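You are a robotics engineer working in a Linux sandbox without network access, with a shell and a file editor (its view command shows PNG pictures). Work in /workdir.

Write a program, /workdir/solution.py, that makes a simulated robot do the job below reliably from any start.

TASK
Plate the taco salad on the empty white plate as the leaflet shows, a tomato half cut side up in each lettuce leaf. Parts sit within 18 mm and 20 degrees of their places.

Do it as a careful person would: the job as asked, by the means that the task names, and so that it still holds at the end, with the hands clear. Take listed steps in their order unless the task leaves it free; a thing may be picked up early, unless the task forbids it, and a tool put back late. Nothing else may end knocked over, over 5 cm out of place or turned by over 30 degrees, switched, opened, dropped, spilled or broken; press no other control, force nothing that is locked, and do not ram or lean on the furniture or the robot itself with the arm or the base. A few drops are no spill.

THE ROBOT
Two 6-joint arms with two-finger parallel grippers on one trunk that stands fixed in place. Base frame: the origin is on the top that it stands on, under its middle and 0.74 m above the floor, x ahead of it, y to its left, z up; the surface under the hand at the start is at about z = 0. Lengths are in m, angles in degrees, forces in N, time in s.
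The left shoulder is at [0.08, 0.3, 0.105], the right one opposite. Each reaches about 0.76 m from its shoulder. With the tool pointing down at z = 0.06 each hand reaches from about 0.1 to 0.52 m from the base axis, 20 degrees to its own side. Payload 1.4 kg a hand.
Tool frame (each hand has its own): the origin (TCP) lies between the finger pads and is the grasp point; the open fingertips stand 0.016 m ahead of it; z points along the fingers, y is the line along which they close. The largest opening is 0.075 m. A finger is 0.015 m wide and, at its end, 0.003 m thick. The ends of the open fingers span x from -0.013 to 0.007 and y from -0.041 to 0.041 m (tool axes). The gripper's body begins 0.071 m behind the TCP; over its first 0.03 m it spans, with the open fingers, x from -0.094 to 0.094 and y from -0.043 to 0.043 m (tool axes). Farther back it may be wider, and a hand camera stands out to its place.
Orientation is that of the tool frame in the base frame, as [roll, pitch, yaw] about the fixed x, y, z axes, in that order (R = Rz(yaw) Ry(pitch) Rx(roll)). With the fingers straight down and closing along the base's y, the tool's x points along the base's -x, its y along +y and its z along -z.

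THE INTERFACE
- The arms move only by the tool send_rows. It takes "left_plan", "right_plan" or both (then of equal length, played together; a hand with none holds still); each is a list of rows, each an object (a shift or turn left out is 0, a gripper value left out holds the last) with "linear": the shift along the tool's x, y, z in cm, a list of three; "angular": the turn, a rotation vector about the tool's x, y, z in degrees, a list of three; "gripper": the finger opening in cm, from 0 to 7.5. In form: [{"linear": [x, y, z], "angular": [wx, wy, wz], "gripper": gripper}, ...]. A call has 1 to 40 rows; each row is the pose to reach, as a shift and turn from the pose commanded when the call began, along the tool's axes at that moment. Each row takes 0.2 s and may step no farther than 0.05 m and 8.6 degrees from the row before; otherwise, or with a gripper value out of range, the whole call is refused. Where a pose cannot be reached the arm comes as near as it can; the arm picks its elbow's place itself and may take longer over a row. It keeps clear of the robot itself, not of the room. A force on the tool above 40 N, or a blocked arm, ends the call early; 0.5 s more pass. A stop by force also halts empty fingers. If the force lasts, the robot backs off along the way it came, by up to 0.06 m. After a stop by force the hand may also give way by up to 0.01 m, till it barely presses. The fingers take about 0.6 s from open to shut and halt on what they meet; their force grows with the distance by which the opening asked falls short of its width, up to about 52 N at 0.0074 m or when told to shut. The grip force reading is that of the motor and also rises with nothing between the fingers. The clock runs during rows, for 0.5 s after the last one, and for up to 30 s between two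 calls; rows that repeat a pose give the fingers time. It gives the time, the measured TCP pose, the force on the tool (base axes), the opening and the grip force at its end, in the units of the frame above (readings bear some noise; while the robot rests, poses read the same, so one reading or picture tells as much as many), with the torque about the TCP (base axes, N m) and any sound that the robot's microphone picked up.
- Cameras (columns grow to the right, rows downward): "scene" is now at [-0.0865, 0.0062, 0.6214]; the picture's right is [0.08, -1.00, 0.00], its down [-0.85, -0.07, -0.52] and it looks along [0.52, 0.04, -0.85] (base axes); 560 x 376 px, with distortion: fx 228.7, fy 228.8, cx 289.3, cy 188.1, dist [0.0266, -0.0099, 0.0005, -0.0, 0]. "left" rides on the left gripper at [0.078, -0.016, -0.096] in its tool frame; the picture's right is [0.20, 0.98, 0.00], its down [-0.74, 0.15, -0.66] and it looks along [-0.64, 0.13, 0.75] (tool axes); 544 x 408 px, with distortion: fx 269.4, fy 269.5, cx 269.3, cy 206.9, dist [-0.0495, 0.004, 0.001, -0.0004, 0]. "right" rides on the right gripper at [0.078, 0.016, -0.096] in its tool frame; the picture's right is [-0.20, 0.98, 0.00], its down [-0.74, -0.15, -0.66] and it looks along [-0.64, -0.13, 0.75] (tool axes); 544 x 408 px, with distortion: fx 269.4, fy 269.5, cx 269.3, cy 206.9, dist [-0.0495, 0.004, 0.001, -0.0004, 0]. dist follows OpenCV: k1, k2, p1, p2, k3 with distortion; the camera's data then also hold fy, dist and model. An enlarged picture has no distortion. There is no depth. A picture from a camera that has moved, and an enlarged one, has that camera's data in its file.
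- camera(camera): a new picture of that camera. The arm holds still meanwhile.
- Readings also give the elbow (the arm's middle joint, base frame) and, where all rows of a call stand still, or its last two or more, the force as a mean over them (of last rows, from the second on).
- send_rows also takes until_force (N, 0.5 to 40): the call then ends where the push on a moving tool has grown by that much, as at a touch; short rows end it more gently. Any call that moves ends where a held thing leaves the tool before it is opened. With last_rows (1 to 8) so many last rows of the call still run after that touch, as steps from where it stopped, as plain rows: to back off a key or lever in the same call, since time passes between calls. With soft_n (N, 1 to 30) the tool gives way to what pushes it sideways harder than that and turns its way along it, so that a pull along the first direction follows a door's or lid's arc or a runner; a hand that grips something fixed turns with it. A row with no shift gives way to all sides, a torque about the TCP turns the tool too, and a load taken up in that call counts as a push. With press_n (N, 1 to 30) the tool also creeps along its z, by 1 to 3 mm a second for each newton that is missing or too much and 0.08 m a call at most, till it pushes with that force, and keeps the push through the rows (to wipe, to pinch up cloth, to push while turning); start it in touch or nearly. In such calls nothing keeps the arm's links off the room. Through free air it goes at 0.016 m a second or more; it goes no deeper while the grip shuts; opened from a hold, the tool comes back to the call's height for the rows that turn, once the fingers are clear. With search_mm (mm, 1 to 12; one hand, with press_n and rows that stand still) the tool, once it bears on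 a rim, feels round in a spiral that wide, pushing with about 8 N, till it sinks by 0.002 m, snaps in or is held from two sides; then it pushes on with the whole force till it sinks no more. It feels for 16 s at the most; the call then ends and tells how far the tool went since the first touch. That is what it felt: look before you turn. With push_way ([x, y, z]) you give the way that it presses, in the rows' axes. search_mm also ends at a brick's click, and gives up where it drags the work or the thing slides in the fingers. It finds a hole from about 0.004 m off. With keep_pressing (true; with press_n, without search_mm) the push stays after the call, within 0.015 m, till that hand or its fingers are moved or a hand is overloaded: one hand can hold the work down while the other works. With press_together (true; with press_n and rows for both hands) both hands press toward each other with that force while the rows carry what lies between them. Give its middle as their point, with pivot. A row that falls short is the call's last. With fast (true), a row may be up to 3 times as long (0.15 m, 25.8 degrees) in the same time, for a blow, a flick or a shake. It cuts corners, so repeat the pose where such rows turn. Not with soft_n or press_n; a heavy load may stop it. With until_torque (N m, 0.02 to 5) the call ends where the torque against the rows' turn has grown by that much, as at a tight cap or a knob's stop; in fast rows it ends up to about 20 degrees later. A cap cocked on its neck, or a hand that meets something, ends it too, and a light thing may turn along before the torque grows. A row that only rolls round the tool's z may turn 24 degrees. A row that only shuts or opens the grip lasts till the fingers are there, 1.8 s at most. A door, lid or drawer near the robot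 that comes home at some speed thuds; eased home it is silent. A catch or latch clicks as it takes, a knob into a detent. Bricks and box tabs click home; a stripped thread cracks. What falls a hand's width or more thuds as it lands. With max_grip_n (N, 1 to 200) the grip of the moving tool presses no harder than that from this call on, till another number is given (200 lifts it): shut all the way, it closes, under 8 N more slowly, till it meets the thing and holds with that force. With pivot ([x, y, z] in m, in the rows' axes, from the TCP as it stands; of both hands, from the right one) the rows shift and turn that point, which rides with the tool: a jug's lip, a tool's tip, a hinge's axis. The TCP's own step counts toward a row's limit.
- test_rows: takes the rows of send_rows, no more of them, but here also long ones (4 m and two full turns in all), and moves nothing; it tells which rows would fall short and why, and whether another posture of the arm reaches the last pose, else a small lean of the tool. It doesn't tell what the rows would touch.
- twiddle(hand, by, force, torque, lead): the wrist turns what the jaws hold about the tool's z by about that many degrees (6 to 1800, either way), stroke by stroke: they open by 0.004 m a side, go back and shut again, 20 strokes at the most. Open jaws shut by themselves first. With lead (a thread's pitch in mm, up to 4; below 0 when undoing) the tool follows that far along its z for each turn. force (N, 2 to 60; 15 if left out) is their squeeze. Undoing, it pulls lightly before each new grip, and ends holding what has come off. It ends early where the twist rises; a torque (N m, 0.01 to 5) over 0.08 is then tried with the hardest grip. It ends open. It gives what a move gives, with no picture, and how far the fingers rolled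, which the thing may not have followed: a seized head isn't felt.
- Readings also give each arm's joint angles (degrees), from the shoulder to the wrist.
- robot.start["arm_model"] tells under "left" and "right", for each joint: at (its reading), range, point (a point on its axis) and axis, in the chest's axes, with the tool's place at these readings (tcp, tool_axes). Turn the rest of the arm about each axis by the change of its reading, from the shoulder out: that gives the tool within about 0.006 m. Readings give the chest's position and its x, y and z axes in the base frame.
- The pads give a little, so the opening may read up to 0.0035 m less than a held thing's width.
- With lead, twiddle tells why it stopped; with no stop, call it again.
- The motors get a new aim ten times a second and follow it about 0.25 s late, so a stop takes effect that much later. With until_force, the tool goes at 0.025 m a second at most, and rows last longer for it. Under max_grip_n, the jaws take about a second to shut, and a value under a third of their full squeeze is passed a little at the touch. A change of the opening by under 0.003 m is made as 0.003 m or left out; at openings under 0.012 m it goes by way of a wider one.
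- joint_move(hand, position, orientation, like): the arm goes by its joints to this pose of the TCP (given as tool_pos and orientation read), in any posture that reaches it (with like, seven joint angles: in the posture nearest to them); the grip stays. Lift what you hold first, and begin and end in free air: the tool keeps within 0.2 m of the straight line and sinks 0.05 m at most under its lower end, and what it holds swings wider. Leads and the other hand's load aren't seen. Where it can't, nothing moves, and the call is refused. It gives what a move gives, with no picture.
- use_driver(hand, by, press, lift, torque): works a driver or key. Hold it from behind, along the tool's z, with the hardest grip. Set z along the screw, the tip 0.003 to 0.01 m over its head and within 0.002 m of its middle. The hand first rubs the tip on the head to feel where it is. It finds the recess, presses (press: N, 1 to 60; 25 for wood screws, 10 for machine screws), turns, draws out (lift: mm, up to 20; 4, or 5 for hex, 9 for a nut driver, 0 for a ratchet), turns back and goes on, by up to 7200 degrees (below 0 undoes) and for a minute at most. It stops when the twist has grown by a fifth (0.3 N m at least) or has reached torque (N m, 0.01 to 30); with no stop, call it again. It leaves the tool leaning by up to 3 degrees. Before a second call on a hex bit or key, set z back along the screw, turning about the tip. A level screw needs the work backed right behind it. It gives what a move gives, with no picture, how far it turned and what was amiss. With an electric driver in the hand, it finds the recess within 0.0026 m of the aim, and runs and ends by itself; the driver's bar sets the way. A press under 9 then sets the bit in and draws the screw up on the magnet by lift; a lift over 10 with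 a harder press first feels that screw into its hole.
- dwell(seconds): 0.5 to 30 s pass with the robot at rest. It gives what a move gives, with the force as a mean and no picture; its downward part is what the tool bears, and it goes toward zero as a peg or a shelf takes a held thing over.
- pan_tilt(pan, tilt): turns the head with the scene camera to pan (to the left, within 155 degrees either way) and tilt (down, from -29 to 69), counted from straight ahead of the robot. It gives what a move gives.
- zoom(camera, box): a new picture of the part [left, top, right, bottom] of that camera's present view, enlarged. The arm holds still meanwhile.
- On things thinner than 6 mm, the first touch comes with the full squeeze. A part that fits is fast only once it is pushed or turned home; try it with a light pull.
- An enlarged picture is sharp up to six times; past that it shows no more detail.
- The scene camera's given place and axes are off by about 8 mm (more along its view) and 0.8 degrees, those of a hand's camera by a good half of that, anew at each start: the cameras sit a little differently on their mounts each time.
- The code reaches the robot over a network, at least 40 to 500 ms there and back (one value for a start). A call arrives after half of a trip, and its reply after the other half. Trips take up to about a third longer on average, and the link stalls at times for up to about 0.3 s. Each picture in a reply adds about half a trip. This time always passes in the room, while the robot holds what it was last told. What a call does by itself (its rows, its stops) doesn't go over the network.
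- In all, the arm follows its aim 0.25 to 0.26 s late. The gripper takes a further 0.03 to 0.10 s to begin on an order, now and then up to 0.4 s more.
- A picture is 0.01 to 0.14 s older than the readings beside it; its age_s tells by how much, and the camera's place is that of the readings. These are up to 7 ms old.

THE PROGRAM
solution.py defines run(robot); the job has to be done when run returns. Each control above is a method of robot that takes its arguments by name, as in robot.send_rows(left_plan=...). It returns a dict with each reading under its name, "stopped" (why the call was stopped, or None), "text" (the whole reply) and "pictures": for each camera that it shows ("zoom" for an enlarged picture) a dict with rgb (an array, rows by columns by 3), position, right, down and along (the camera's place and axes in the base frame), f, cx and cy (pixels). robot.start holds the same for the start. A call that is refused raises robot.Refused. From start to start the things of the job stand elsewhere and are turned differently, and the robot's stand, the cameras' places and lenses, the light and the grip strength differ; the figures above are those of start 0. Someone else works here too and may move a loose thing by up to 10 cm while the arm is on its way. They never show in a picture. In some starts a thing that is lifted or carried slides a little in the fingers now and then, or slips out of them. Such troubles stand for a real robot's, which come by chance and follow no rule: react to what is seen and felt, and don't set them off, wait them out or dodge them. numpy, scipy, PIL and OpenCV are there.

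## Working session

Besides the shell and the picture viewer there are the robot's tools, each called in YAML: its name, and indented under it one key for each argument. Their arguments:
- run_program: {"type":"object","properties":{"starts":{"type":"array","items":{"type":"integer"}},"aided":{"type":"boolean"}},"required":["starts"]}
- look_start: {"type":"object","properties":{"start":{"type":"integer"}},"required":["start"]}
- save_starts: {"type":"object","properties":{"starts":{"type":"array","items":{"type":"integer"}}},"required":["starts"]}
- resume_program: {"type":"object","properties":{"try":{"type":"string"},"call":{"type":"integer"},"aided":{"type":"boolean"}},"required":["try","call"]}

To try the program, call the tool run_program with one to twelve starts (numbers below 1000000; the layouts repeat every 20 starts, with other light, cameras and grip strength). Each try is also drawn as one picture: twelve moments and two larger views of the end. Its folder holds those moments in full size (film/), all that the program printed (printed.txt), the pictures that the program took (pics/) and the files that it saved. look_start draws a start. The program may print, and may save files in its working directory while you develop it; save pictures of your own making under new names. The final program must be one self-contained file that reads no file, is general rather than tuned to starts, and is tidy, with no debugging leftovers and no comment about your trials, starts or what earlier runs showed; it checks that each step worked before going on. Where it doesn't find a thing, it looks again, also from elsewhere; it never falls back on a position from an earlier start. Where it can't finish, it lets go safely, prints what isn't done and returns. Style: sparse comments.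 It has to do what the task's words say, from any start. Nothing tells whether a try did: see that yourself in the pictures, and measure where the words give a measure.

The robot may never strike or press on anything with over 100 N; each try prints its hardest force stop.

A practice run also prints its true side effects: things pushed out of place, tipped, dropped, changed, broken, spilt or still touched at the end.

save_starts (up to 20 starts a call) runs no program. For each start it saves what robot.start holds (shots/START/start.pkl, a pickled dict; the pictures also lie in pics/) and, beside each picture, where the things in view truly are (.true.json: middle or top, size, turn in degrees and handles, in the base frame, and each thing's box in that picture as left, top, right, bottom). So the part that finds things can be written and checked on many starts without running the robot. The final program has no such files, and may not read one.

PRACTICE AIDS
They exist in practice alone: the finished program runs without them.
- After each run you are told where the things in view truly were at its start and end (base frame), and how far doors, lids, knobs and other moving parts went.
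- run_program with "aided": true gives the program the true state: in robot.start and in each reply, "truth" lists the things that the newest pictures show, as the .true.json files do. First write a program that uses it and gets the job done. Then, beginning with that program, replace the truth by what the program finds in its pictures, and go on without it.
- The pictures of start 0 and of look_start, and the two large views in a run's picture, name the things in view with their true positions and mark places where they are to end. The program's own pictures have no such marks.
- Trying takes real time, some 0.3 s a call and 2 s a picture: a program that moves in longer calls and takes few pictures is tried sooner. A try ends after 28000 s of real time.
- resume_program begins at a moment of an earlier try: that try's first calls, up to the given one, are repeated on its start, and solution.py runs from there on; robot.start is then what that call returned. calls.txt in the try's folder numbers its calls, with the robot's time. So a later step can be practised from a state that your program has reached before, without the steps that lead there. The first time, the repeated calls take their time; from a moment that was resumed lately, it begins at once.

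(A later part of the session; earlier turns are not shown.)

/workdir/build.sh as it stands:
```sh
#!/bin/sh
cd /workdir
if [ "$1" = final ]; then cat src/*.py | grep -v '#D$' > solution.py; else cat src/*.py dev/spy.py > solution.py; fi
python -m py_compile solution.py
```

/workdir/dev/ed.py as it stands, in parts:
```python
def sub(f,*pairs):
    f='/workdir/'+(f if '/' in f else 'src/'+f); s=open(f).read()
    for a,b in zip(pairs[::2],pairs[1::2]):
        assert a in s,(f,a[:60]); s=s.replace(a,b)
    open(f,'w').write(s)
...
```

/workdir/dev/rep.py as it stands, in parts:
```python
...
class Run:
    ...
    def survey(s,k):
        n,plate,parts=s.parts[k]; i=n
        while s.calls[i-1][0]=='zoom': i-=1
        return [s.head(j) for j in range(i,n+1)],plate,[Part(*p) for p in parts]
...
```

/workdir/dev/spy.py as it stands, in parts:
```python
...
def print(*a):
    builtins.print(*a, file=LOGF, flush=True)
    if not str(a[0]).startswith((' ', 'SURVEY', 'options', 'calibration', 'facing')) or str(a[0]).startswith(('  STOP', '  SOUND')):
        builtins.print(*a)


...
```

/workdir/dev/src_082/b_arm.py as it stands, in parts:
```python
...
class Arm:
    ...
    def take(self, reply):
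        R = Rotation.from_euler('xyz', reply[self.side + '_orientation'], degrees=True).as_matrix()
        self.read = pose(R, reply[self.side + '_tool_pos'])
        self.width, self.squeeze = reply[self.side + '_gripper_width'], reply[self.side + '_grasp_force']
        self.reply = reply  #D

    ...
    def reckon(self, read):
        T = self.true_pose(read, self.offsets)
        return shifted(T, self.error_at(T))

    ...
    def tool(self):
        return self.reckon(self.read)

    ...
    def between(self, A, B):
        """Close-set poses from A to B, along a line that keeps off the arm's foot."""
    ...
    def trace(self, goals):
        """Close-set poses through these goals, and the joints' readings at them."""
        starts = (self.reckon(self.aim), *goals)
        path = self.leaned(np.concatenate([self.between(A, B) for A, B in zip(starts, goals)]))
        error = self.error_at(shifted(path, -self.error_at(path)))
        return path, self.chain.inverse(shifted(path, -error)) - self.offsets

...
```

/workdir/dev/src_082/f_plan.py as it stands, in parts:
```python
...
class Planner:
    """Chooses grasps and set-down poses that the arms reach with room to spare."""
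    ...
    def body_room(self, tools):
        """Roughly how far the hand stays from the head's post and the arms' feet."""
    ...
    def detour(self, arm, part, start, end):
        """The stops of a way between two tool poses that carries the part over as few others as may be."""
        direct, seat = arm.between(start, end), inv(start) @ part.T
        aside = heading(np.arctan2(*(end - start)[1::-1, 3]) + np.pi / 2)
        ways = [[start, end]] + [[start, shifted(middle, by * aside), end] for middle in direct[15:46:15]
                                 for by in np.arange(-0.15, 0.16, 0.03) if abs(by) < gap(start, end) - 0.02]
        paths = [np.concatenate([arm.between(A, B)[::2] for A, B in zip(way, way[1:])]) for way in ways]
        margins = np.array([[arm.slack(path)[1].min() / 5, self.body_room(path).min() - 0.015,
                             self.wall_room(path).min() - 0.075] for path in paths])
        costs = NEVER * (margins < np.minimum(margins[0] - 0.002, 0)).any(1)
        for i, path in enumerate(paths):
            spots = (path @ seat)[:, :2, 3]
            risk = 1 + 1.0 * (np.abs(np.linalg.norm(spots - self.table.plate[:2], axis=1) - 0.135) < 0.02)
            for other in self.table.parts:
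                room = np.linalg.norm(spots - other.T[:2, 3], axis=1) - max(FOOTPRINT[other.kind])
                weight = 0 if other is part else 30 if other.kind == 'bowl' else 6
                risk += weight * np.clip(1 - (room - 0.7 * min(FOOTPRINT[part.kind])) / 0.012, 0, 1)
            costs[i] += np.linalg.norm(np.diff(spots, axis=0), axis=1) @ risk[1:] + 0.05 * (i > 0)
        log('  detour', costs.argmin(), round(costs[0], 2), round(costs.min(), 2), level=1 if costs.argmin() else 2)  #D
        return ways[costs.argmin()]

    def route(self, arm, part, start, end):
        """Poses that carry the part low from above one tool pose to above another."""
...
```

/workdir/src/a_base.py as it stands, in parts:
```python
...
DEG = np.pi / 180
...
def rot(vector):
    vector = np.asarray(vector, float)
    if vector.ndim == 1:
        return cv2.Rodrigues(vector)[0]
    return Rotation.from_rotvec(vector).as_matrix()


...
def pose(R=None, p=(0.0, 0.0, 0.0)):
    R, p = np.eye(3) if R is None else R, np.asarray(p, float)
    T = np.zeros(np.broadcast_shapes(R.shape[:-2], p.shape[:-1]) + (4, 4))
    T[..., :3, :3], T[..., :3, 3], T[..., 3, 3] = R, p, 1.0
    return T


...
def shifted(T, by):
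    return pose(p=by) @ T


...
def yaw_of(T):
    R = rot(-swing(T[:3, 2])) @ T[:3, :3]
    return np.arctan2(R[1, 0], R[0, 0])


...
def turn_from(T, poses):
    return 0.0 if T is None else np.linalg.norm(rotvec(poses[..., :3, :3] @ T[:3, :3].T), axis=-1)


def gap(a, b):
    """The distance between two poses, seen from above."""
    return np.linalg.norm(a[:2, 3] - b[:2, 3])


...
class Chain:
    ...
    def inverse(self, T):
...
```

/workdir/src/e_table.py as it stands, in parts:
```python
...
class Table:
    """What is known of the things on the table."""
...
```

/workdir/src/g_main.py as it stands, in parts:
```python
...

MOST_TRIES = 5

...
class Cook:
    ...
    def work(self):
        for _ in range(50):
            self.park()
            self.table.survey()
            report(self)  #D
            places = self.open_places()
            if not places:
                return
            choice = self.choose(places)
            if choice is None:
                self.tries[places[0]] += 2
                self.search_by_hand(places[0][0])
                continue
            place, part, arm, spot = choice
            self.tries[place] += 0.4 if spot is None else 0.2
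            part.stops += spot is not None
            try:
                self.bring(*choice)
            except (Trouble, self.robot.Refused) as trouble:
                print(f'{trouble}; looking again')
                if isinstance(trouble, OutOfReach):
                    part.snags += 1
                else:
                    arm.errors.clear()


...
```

```bash
cd /workdir; sed -n 171,190p runs/092_start288/log.txt | cut -c1-220; grep -l "would meet" runs/08[2-9]*/log.txt runs/09*/log.txt | xargs grep -c "would meet"; cat dev/rep.py; ls dev | head -100
```

```text
  hover sour cream True (0.23 1.00) shift [-6.2  2.4 -2.1] z 0.5 tilt 0 | err [-0.   0.2  0.5] yaw -49 ttilt 0 z 0.015
  shut True 0.0442 6.0 tilt 0 opening 67 elbow 144
  detour 25 0.77 0.51
  SHORT ["left hand out of reach, approached as far as the arm can: row 20 (row 20: the arm would meet the robot's body; short by 0.009 m and 7.0 degrees)"]
  detour 27 0.61 0.32
  in hand 0.35 [-0.4  2.1 -0.4] [-0.1  0.7  0.2] 0.0438 4.6 | err [ 7.6 -1.1  2.4] yaw -54 ttilt 1 z 0.07
  rim [43, 42] 44 [-2.1  3.2 -0.1]
  set down 0.0 tilt 1 lean 0 off [0. 0. 0.] elbow 110
  rim [58, 58] 60 [ 0.1  1.5 -0.2]
  put (0.15 1.00) [-0.7  0.6  1.9] yaw -49 tilt 0 | err [3.5 2.5 1.9] yaw -43 ttilt 0 z 0.021
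SURVEY 559 11  worst bowl 0.45 bow3/5 lea1/3 lea3/4 lea2/3 tom2/3 tom5/3 tom5/3 sou1/1 sal2/2
options [(9.3, -115, 'r', True), (9.4, -115, 'r', True)]
  hover lime True (0.22 1.00) shift [ 3.4 -1.  -1.3] z 5.2 tilt 0 | err [ 6.7 -0.1 -1.8] yaw 0 ttilt 0 z 0.019
  shut True 0.0406 5.6 tilt 0 opening 64 elbow 118
  in hand 0.12 [-0.2  0.1 -0. ] [-0.3 -1.8 -0.5] 0.0406 6.1 | err [ 5.9 -0.1  0.3] yaw 1 ttilt 1 z 0.055
  rim [33, 31] 37 [ 0.9 -1.   0.3]
  set down 1.2 tilt 2 lean 0 off [ 0. -0.  0.] elbow 113
  rim [33, 33] 40 [-0.7  0.8  0.1]
  put (0.25 1.00) [-0.3  0.2  0.2] yaw 75 tilt 0 | err [ 6.7 -1.6  0.2] yaw 1 ttilt 0 z 0.012
SURVEY 585 11  worst bowl 0.45 bow3/4 lea1/3 lea2/4 lea2/3 tom2/3 tom5/3 tom5/3 sou1/1 sal2/2
runs/083_start108/log.txt:1
runs/085_start128/log.txt:1
runs/092_start288/log.txt:9
from t_views import *
class Run:
    def __init__(s,name):
        s.dir=sorted(glob.glob(f'/workdir/runs/{name}')or glob.glob(f'/workdir/runs/{name}*'))[0]
        s.start,s.calls,s.parts,s.seat,s.white,s.leaflet,s.facing,arms=pickle.load(open(s.dir+'/calls.pkl','rb'))
        s.arms=[Arm(FakeRobot(s.start),side) for side in('left','right')]
        for a,c in zip(s.arms,arms): a.offsets,a.seat,a.white=c
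    def head(s,n):
        """view of call n (1-based)"""
        full=[View(c[2]['pictures']['scene']) for c in s.calls[:n] if c[0]=='camera' and c[1]['camera']=='scene'][-1]
        v=View(list(s.calls[n-1][2]['pictures'].values())[0],s.white); v.T=full.given@s.seat@inv(full.given)@v.given; return v
    def survey(s,k):
        n,plate,parts=s.parts[k]; i=n
        while s.calls[i-1][0]=='zoom': i-=1
        return [s.head(j) for j in range(i,n+1)],plate,[Part(*p) for p in parts]
def overlay(v,parts,mask=None,k=1.5):
    im=cv2.resize(np.ascontiguousarray(v.rgb),None,fx=k,fy=k,interpolation=cv2.INTER_CUBIC)
    if mask is not None: cv2.drawContours(im,cv2.findContours(cv2.resize(mask.astype(np.uint8),None,fx=k,fy=k,interpolation=cv2.INTER_NEAREST),cv2.RETR_LIST,cv2.CHAIN_APPROX_NONE)[0],-1,(255,255,0),1)
    for p in parts: cv2.polylines(im,[cv2.convexHull(np.clip((v.project(p.points)+.5)*k,-5000,5000).astype(np.int32))],True,(255,0,255),1)
    return im
camfit.pkl
camfit.py
crops.py
data_main.py
drop.py
e.py
ed.py
final_082.py
jfit.py
judge.py
kin.py
lib.py
mkresume.py
probe_main.py
probes
rect.py
rep.py
spy.py
src_082
t_al.py
t_al2.py
t_al3.py
t_bias.py
t_cal.py
t_cal2.py
t_calls.py
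t_cams.py
t_det.py
t_det2.py
t_disturb.py
t_fin.py
t_fit.py
t_grips.py
t_hover.py
t_hue.py
t_lag.py
t_lag2.py
t_lag3.py
t_parts.py
t_plan.py
t_refit.py
t_rim.py
t_rim2.py
t_rims.py
t_self.py
t_self2.py
t_self3.py
t_self4.py
t_shade.py
t_shape.py
t_surv.py
t_tilt.py
t_tom.py
t_truth.py
t_views.py
t_x.py
tips.py
tr.sh
truecam.py
v.py
```

```bash
cd /workdir; grep -n "robot's body" runs/092_start288/calls.txt | head -5 | cut -c1-200; grep -n "" runs/092_start288/calls.txt | sed -n 1,3p | cut -c1-200; grep -h "would meet" -B1 runs/08[2-9]*/log.txt | cut -c1-200 | head -30
```

```text
1:1 7.2 s send_rows
2:2 14.3 s send_rows
3:3 15.5 s pan_tilt
  detour 25 0.77 0.5
  SHORT ["left hand out of reach, approached as far as the arm can: row 18 (row 18: the arm would meet the robot's body; short by 0.004 m and 3.0 degrees)"]
--
  shut True 0.0435 6.7 tilt 0 opening 67 elbow 143
  SHORT ["left hand out of reach, approached as far as the arm can: row 14 (row 14: the arm would meet the robot's body; short by 0.006 m and 8.0 degrees)"]
```

```bash
cd /workdir/dev; cat > t_x.py <<'E'
from rep import *
r=Run('092_start288')
np.set_printoptions(precision=0,suppress=True,linewidth=200)
for i,(n,k,rep) in enumerate(r.calls):
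    if n=='send_rows':
        for a in r.arms:
            if a.side+'_plan' in k:
                rows=k[a.side+'_plan']
                Ps=[a.aim@pose(rot(np.radians(w['angular'])),np.array(w['linear'])/100) for w in rows]
                short='out of reach' in rep['text']
                if short and len(rows)>10:
                    print(i+1,[l for l in rep['text'].split('\n') if 'out of reach' in l])
                    pl=Planner(None,r.arms)
                    for j,P in enumerate(Ps):
                        if j%2: continue
                        q=a.chain.inverse(P)
                        print(j+1,P[:3,3]*1e3,'r',round(np.hypot(*(P[:3,3]-a.chain.base)[:2])*1e3),'yaw',round(yaw_of(P)/DEG),'q',q/DEG,'room',round(pl.body_room(P)*1e3))
                a.take(rep); a.aim=a.read if rep['stopped'] or short else Ps[-1]
print(r.arms[0].chain.limits/DEG, r.arms[0].chain.base)
E
python t_x.py | head -60; cat ../src/a_base.py | sed -n 120,216p
```

```text
        xy = self.flat(points, T)
        x, y = xy[..., 0], xy[..., 1]
        r2 = np.minimum(x * x + y * y, 2.5)
        k1, k2, p1, p2, k3 = self.dist
        radial = 1 + r2 * (k1 + r2 * (k2 + r2 * k3))
        bent = np.stack([x * radial + 2 * p1 * x * y + p2 * (r2 + 2 * x * x),
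                         y * radial + 2 * p2 * x * y + p1 * (r2 + 2 * y * y)], -1)
        return bent * self.focal + self.centre

    def unbend(self, pixels):
        xy = (np.asarray(pixels, float).reshape(-1, 1, 2) - self.centre) / self.focal
        return cv2.undistortPoints(xy, np.eye(3), self.dist)[:, 0]

    def rays(self, pixels):
        xy = self.unbend(pixels)
        return np.c_[xy, np.ones(len(xy))] @ self.T[:3, :3].T

    def on_level(self, pixels, z):
        rays = self.rays(pixels)
        return self.T[:3, 3] + rays * (z - self.T[2, 3]) / np.minimum(rays[:, 2:], -0.02)

    def lift(self, points, rise):
        """The shift that raises these points by so much along their lines of sight."""
        sight = self.T[:3, 3] - points
        return sight * rise / sight[..., 2:]

    def box(self, points):
        pixels = self.project(points)
        low = np.clip(pixels.min(0), 0, self.size - 40)
        return [int(edge) for edge in (*low, *np.clip(pixels.max(0), low + 40, self.size))]

    def cover(self, points):
        """The pixels that the convex hull of these points covers."""
        mask = np.zeros(self.rgb.shape[:2], np.uint8)
        pixels = np.clip(self.project(points), -8000, 8000).round().astype(np.int32)
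        return cv2.fillConvexPoly(mask, cv2.convexHull(pixels), 1).astype(bool)


# -------------------------------------------------------------- kinematics

class Chain:
    """Forward and closed-form inverse kinematics of one arm."""

    USED = [0, 1, 3, 4, 5, 6]
    SQUARE = np.array([0, 0, 90, 90, 90, 0]) * DEG

    def __init__(self, start, side):
        model = start['arm_model'][side]
        chest = pose(np.array(start['chest axes']).T, start['chest position'])
        self.at = np.radians(model['at'])[self.USED]
        self.limits = np.radians(model['range'])[self.USED]
        self.points = apply(chest, np.array(model['point'])[self.USED])
        axes = np.array(model['axis'])[self.USED] @ chest[:3, :3].T
        self.axes = axes / np.linalg.norm(axes, axis=1, keepdims=True)
        self.tool = chest @ pose(rot(rotvec(np.array(model['tool_axes']).T)), model['tcp'])

        links = self.links(self.SQUARE)
        points = np.array([apply(T, p) for T, p in zip(links, self.points)])
        axes = np.array([T[:3, :3] @ a for T, a in zip(links, self.axes)])
        self.signs = np.sign(axes.sum(1))
        self.base = points[0] * [1, 1, 0]
        wrist = np.array([points[5, 0], points[5, 1], points[4, 2]])
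        self.wrist = apply(inv(links[-1] @ self.tool), wrist)
        plane = [complex(p[0] - self.base[0], p[2]) for p in (*points[1:4], wrist)]
        self.shoulder, (self.upper, self.fore, self.last) = plane[0], np.diff(plane)

    def links(self, q):
        T, result = np.eye(4), []
        for R, p in zip(rot(self.axes * (q - self.at)[:, None]), self.points):
            T = T @ pose(R, p - R @ p)
            result.append(T)
        return result

    def forward(self, q):
        return self.links(q)[-1] @ self.tool

    def azimuth(self, T):
        w = T[..., :3, :3] @ self.wrist + T[..., :3, 3] - self.base
        return np.arctan2(w[..., 1], w[..., 0])

    def inverse(self, T):
        w = T[..., :3, :3] @ self.wrist + T[..., :3, 3] - self.base
        azimuth = np.arctan2(w[..., 1], w[..., 0])
        R = rot_z(-azimuth) @ T[..., :3, :3] @ DOWN
        pitch = np.arctan2(R[..., 0, 2], R[..., 2, 2])
        sway = -np.arcsin(np.clip(R[..., 1, 2], -1, 1))
        roll = np.arctan2(R[..., 1, 0], R[..., 1, 1])
        span = np.hypot(w[..., 0], w[..., 1]) + 1j * w[..., 2] - self.last * np.exp(-1j * pitch) - self.shoulder
        a, b = abs(self.upper), abs(self.fore)
        bend = np.arccos(np.clip((abs(span) ** 2 - a * a - b * b) / (2 * a * b), -1, 1))
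        lift = np.angle(self.upper * (a + b * np.exp(-1j * bend)) / span)
        elbow = bend - np.angle(self.upper / self.fore)
        turns = np.stack([azimuth, lift, elbow, pitch - lift - elbow, sway, roll], -1)
        return self.SQUARE + self.signs * turns

    def margin(self, q):
        return np.minimum(q - self.limits[:, 0], self.limits[:, 1] - q).min(-1)Traceback (most recent call last):
  File "/workdir/dev/t_x.py", line 10, in <module>
    short='out of reach' in rep['text']
                            ~~~^^^^^^^^
KeyError: 'text'
```

```bash
cd /workdir/dev; cat spy.py | head -70; cat > t_x.py <<'E'
from rep import *
r=Run('092_start288')
np.set_printoptions(precision=0,suppress=True,linewidth=200)
shown=0
for i,(n,k,rep) in enumerate(r.calls):
    if n=='send_rows':
        for a in r.arms:
            if a.side+'_plan' in k:
                rows=k[a.side+'_plan']
                Ps=[a.aim@pose(rot(np.radians(w['angular'])),np.array(w['linear'])/100) for w in rows]
                a.take(rep)
                short=gap(a.read,Ps[-1])>0.03 or turn_from(a.read,Ps[-1])>.3
                if short and len(rows)>10 and shown<2:
                    shown+=1
                    print(i+1)
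                    pl=Planner(None,r.arms)
                    for j,P in enumerate(Ps):
                        if j%2: continue
                        q=a.chain.inverse(P)
                        print(j+1,P[:3,3]*1e3,'r',round(np.hypot(*(P[:3,3]-a.chain.base)[:2])*1e3),'yaw',round(yaw_of(P)/DEG),'q',q/DEG,'room',round(pl.body_room(P)*1e3))
                a.aim=a.read if rep['stopped'] or short else Ps[-1]
print(r.arms[0].chain.limits/DEG, r.arms[0].chain.base)
E
python t_x.py | head -60
```

```text
import pickle, time, atexit
VIEWS = []
import builtins
LOGF = open('log.txt', 'w')


def print(*a):
    builtins.print(*a, file=LOGF, flush=True)
    if not str(a[0]).startswith((' ', 'SURVEY', 'options', 'calibration', 'facing')) or str(a[0]).startswith(('  STOP', '  SOUND')):
        builtins.print(*a)


def score(things, facing):
    plate = np.array([t for t in things if t['name'] == 'serving plate'][0]['centre'])
    out = []
    for step in STEPS:
        for kind, b in step:
            a = facing + (b or 0) * DEG
            spot = plate + (b is not None) * CIRCLE * heading(np.array(a))
            c = [t for t in things if KIND.get(t['name']) == kind]
            if not c:
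                out.append(kind[:3] + '?')
                continue
            t = min(c, key=lambda t: np.linalg.norm((t['centre'] - spot)[:2]))
            turn = wrap(t['yaw'] - (a + FACING[kind]) / DEG, 180 if kind == 'leaf' else 360) if kind in FACING else None
            out.append(f"{kind[:3]}{np.linalg.norm((t['centre'] - spot)[:2]) * 1e3:.0f}" + (f"/{turn:.0f}" if turn is not None else '') + (f"t{t['tilt']}" if t.get('tilt', 0) > 3 else ''))
    return ' '.join(out)


def keep_view(label, view, part, before, arm):
    VIEWS.append(dict(label=label, view=dict(view.__dict__), kind=part.kind, T=part.T, before=before, tool=arm.tool, width=arm.width, side=arm.side, truth=TRUE['things'], n=TRUE['robot'].n))


np.set_printoptions(linewidth=200, suppress=True, precision=1, legacy='1.25')
VERB = 1
TRUE = {'things': [], 'robot': None, 'calls': []}
KIND = {'filled tortilla bowl': 'bowl', 'salsa pot': 'salsa', 'sour cream pot': 'sour cream', 'lettuce leaf': 'leaf', 'vine tomato half': 'tomato', 'lime wedge': 'lime'}


def log(*a, level=1):
    if level <= VERB:
        print(*[np.round(x, 2) if isinstance(x, tuple) and x and isinstance(x[0], float) and 0 else ('(%.2f %.2f)' % x if isinstance(x, tuple) and x and isinstance(x[0], (float, np.floating)) else x) for x in a])


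class Spy:
    def __init__(self, robot):
        self.r, self.start, self.Refused = robot, robot.start, robot.Refused
        self.n = 0
        TRUE['robot'] = self

    def __getattr__(self, name):
        def call(**k):
            reply = getattr(self.r, name)(**k)
            self.n += 1
            if reply.get('truth') and reply.get('pictures'):
                TRUE['things'] = reply['truth']
            if reply.get('stopped'):
                print('  STOP', self.n, reply['stopped'])
            for line in reply['text'].split('\n'):
                if 'sound' in line or 'heard' in line:
                    print('  SOUND', self.n, line)
            TRUE['calls'].append((name, k, {a: b for a, b in reply.items() if a != 'text'}))
            return reply
        return call


def truth_of(part):
    near = [t for t in TRUE['things'] if KIND.get(t['name']) == part.kind]
438
1 [169. 385.  37.] r 138 yaw 54 q [-50. -19. 141.  59.  90.  38.] room 12
3 [173. 379.  67.] r 138 yaw 65 q [-46. -21. 135.  67.  89.  36.] room 14
5 [181. 363.  67.] r 137 yaw 60 q [-37. -20. 134.  67.  89.  30.] room 14
7 [188. 347.  67.] r 136 yaw 55 q [-28. -19. 134.  66.  90.  24.] room 13
9 [193. 330.  66.] r 136 yaw 50 q [-19. -19. 134.  66.  90.  18.] room 7
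11 [195. 312.  66.] r 136 yaw 46 q [-10. -19. 134.  66.  90.  12.] room 3
13 [196. 295.  66.] r 136 yaw 41 q [ -1. -18. 134.  66.  90.   7.] room 0
15 [194. 277.  66.] r 136 yaw 37 q [  9. -18. 133.  66.  90.   1.] room -1
17 [190. 260.  66.] r 136 yaw 33 q [ 18. -18. 133.  66.  90.  -5.] room -1
19 [184. 244.  66.] r 136 yaw 29 q [ 27. -18. 133.  66.  90. -10.] room 1
21 [176. 228.  66.] r 136 yaw 25 q [ 36. -19. 134.  66.  89. -16.] room 5
23 [166. 214.  66.] r 136 yaw 22 q [ 45. -19. 134.  66.  89. -22.] room 10
25 [155. 201.  66.] r 136 yaw 19 q [ 54. -20. 134.  67.  89. -28.] room 14
27 [143. 189.  66.] r 139 yaw 16 q [ 63. -20. 134.  67.  89. -34.] room 16
29 [160. 172.  66.] r 162 yaw 29 q [ 63. -16. 132.  65.  89. -49.] room 38
31 [185. 150.  65.] r 195 yaw 46 q [ 61. -11. 128.  64.  89. -65.] room 70
33 [223. 116.  65.] r 245 yaw 65 q [ 58.  -2. 121.  63.  89. -83.] room 113
35 [262.  81.  64.] r 298 yaw 80 q [ 55.   7. 111.  63.  90. -96.] room 153
37 [279.  66.  64.] r 320 yaw 85 q [  54.   11.  106.   64.   90. -101.] room 165
439
1 [192. 274.  66.] r 134 yaw 31 q [ 10. -18. 133.  66.  89.   0.] room -2
3 [191. 262.  66.] r 137 yaw 31 q [ 17. -18. 133.  66.  89.  -6.] room 0
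5 [191. 248.  66.] r 141 yaw 30 q [ 25. -17. 133.  66.  89. -13.] room 6
7 [190. 233.  66.] r 146 yaw 31 q [ 32. -16. 132.  66.  89. -20.] room 16
9 [190. 217.  66.] r 154 yaw 32 q [ 39. -15. 131.  65.  89. -27.] room 28
11 [189. 199.  66.] r 164 yaw 33 q [ 46. -14. 130.  65.  89. -35.] room 40
13 [189. 179.  66.] r 177 yaw 35 q [ 53. -12. 129.  64.  89. -43.] room 53
15 [188. 156.  66.] r 193 yaw 38 q [ 58.  -9. 127.  64.  89. -52.] room 68
17 [189. 134.  65.] r 211 yaw 42 q [ 62.  -6. 124.  63.  89. -59.] room 85
19 [208. 119.  65.] r 234 yaw 53 q [ 60.  -3. 121.  63.  89. -71.] room 107
21 [227. 105.  65.] r 257 yaw 63 q [ 59.   1. 118.  63.  89. -80.] room 126
23 [246.  91.  65.] r 280 yaw 72 q [ 57.   4. 114.  63.  89. -89.] room 141
25 [265.  77.  64.] r 303 yaw 80 q [ 55.   8. 110.  64.  89. -96.] room 155
27 [277.  68.  64.] r 318 yaw 84 q [  55.   10.  107.   64.   90. -100.] room 164
[[-148.  173.]
 [ -88.  118.]
 [   2.  175.]
 [ -88.   88.]
 [   2.  178.]
 [-118.  118.]] [0. 0. 0.]
```

```bash
cd /workdir/dev; cat > e.py <<'E'
from ed import *
sub('f_plan.py', """            risk = 1 + 1.0 * (np.abs(np.linalg.norm(spots - self.table.plate[:2], axis=1) - 0.135) < 0.02)
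""", """            risk = 1 + 1.0 * (np.abs(np.linalg.norm(spots - self.table.plate[:2], axis=1) - 0.135) < 0.02)
            risk += 100 * np.maximum(0, 1 - self.body_room(path[:, None]) / 0.012)
""")
E
cat ed.py; sed -n 1,20p t_views.py; grep -n "body_room" ../src/*.py
```

```text
def sub(f,*pairs):
    f='/workdir/'+(f if '/' in f else 'src/'+f); s=open(f).read()
    for a,b in zip(pairs[::2],pairs[1::2]):
        assert a in s,(f,a[:60]); s=s.replace(a,b)
    open(f,'w').write(s)
def cut(f,a,b,new):
    f='/workdir/'+(f if '/' in f else 'src/'+f); s=open(f).read(); i=s.index(a); j=s.index(b,i) if b else len(s); open(f,'w').write(s[:i]+new+s[j:])
from lib import *
def views(run):
    out=pickle.load(open(glob.glob(f'/workdir/runs/{run}*/views.pkl')[0],'rb'))
    for r in out:
        v=View.__new__(View); v.__dict__.update(r['view']); r['view']=v
    return out
def mask_of(M,k): return None if k=='bowl' else M.masks[OUTLINES[k] if k in OUTLINES else LIPS[k][0]]
def crop(v,kind,Ts,txt,mask=None,S=240):
    px=v.project(Part(kind,Ts[0]).points); c=px.mean(0); r=max(np.ptp(px,axis=0).max()*0.8,10); k=S/2/r
    A=np.array([[k,0,S/2-c[0]*k],[0,k,S/2-c[1]*k]])
    im=cv2.warpAffine(np.ascontiguousarray(v.rgb),A,(S,S)); im=(255*(im/255)**.75).astype(np.uint8)
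    if mask is not None:
        m=cv2.warpAffine(mask.astype(np.uint8)*255,A,(S,S))>127
        cv2.drawContours(im,cv2.findContours(m.astype(np.uint8),cv2.RETR_LIST,cv2.CHAIN_APPROX_NONE)[0],-1,(255,255,0),1)
    for T,col in zip(Ts,[(255,0,255),(0,255,255)]):
        sh=RIM if kind=='bowl' else POT_LIPS[0] if kind in LIPS else SHAPES[kind]
        p=(v.project(apply(T,sh))@A[:,:2].T+A[:,2]).astype(np.int32)
        cv2.polylines(im,[p if kind=='bowl' else cv2.convexHull(p)],True,col,1)
    cv2.putText(im,txt,(2,12),0,.45,(255,255,255),1); return im
if __name__=='__main__':
../src/f_plan.py:77:    def body_room(self, tools):
../src/f_plan.py:99:            room = self.body_room(leg)
../src/f_plan.py:134:                + (np.maximum(0, 0.012 - np.minimum(self.body_room(tools), self.wall_room(tools))) / 0.007) ** 2
../src/f_plan.py:211:        margins = np.array([[arm.slack(path)[1].min() / 5, self.body_room(path).min() - 0.015,
../src/g_main.py:178:            if planner.body_room(tool) > 0.06 or arm.reaches(*self.way_above(arm, tool), tool):
../src/g_main.py:180:            log('  refused', round(cost, 1), round(self.planner.body_room(tool) * 1e3))  #D
```

```bash
cd /workdir/dev; sed -i 's/path\[:, None\]/path/' e.py; python e.py; cd ..; ./build.sh; cd dev; cat > t_x.py <<'E'
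from rep import *
r=Run('092_start288')
np.set_printoptions(precision=0,suppress=True,linewidth=200)
k=max(j for j,p in enumerate(r.parts) if p[0]<438)
_,plate,parts=r.survey(k)
t=Table(None); t.plate,t.parts,t.leaflet,t.facing=plate,parts,r.leaflet,r.facing
pl=Planner(t,r.arms); a=r.arms[0]
for i,(n,k,rep) in enumerate(r.calls[:438]):
    if n=='send_rows' and 'left_plan' in k:
        rows=k['left_plan']; Ps=[a.aim@pose(rot(np.radians(w['angular'])),np.array(w['linear'])/100) for w in rows]
        if i==437: break
        a.take(rep); a.aim=a.read if rep['stopped'] else Ps[-1]
part=[p for p in parts if p.kind=='sour cream'][0]
end=a.reckon(Ps[-1]); end[2,3]=a.tool[2,3]
part.T=shifted(part.T,(a.tool-part.T)[:3,3]*[1,1,0])
st=pl.route(a,part,a.tool,end)
path=a.trace(st)[0]
print([ (s[:3,3]*1e3) for s in st]); print(pl.body_room(path)[::6]*1e3)
print('direct',pl.body_room(a.between(st[0],st[-1]))[::3]*1e3)
for p in parts: print(p.kind,p.T[:3,3]*1e3)
E
python t_x.py
```

```text
  detour 9 24.21 1.24
[array([169., 389., 101.]), array([279., 371., 101.]), array([283.,  63., 101.])]
[ 12.  14.  14.  14.  15.  16.  17.  19.  21.  24.  26.  31.  36.  42.  49.  55.  59.  65.  72.  82.  92.  92.  95. 102. 112. 111. 118. 130. 147. 164.]
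direct [ 26.  27.  27.  27.  27.  27.  26.  27.  27.  27.  31.  36.  42.  49.  59.  71.  86. 106. 128. 157.]
salsa [279. 134.  21.]
sour cream [169. 389.  18.]
leaf [402.  14.  16.]
leaf [457.  97.  17.]
leaf [400. 188.  16.]
lime [ 314. -254.   19.]
lime [ 259. -254.   19.]
tomato [403. 190.  17.]
tomato [401.  14.  17.]
tomato [458.  98.  17.]
bowl [368.  97.  32.]
```

```bash
cd /workdir/dev; cat > e.py <<'E'
from ed import *
sub('g_main.py', "MOST_TRIES = 5", "MOST_TRIES = 6", "self.tries[places[0]] += 2\n", "self.tries[places[0]] += 1.5\n")
E
python e.py; cd ..; ./build.sh final; awk 'length>120' solution.py; grep -n "log(\|keep_view\|Spy\|truth\|DROPS" solution.py; python -m pyflakes solution.py 2>/dev/null; wc -l solution.py
```

```text
625:        red, green, blue = cv2.split(np.log(blurred(view.rgb, 0.0004 * self.scale) + 4))
790:    blue = np.log(cv2.GaussianBlur(view.rgb[..., 2].astype(np.float32), (0, 0), 0.8) + 5)
1818 solution.py
```

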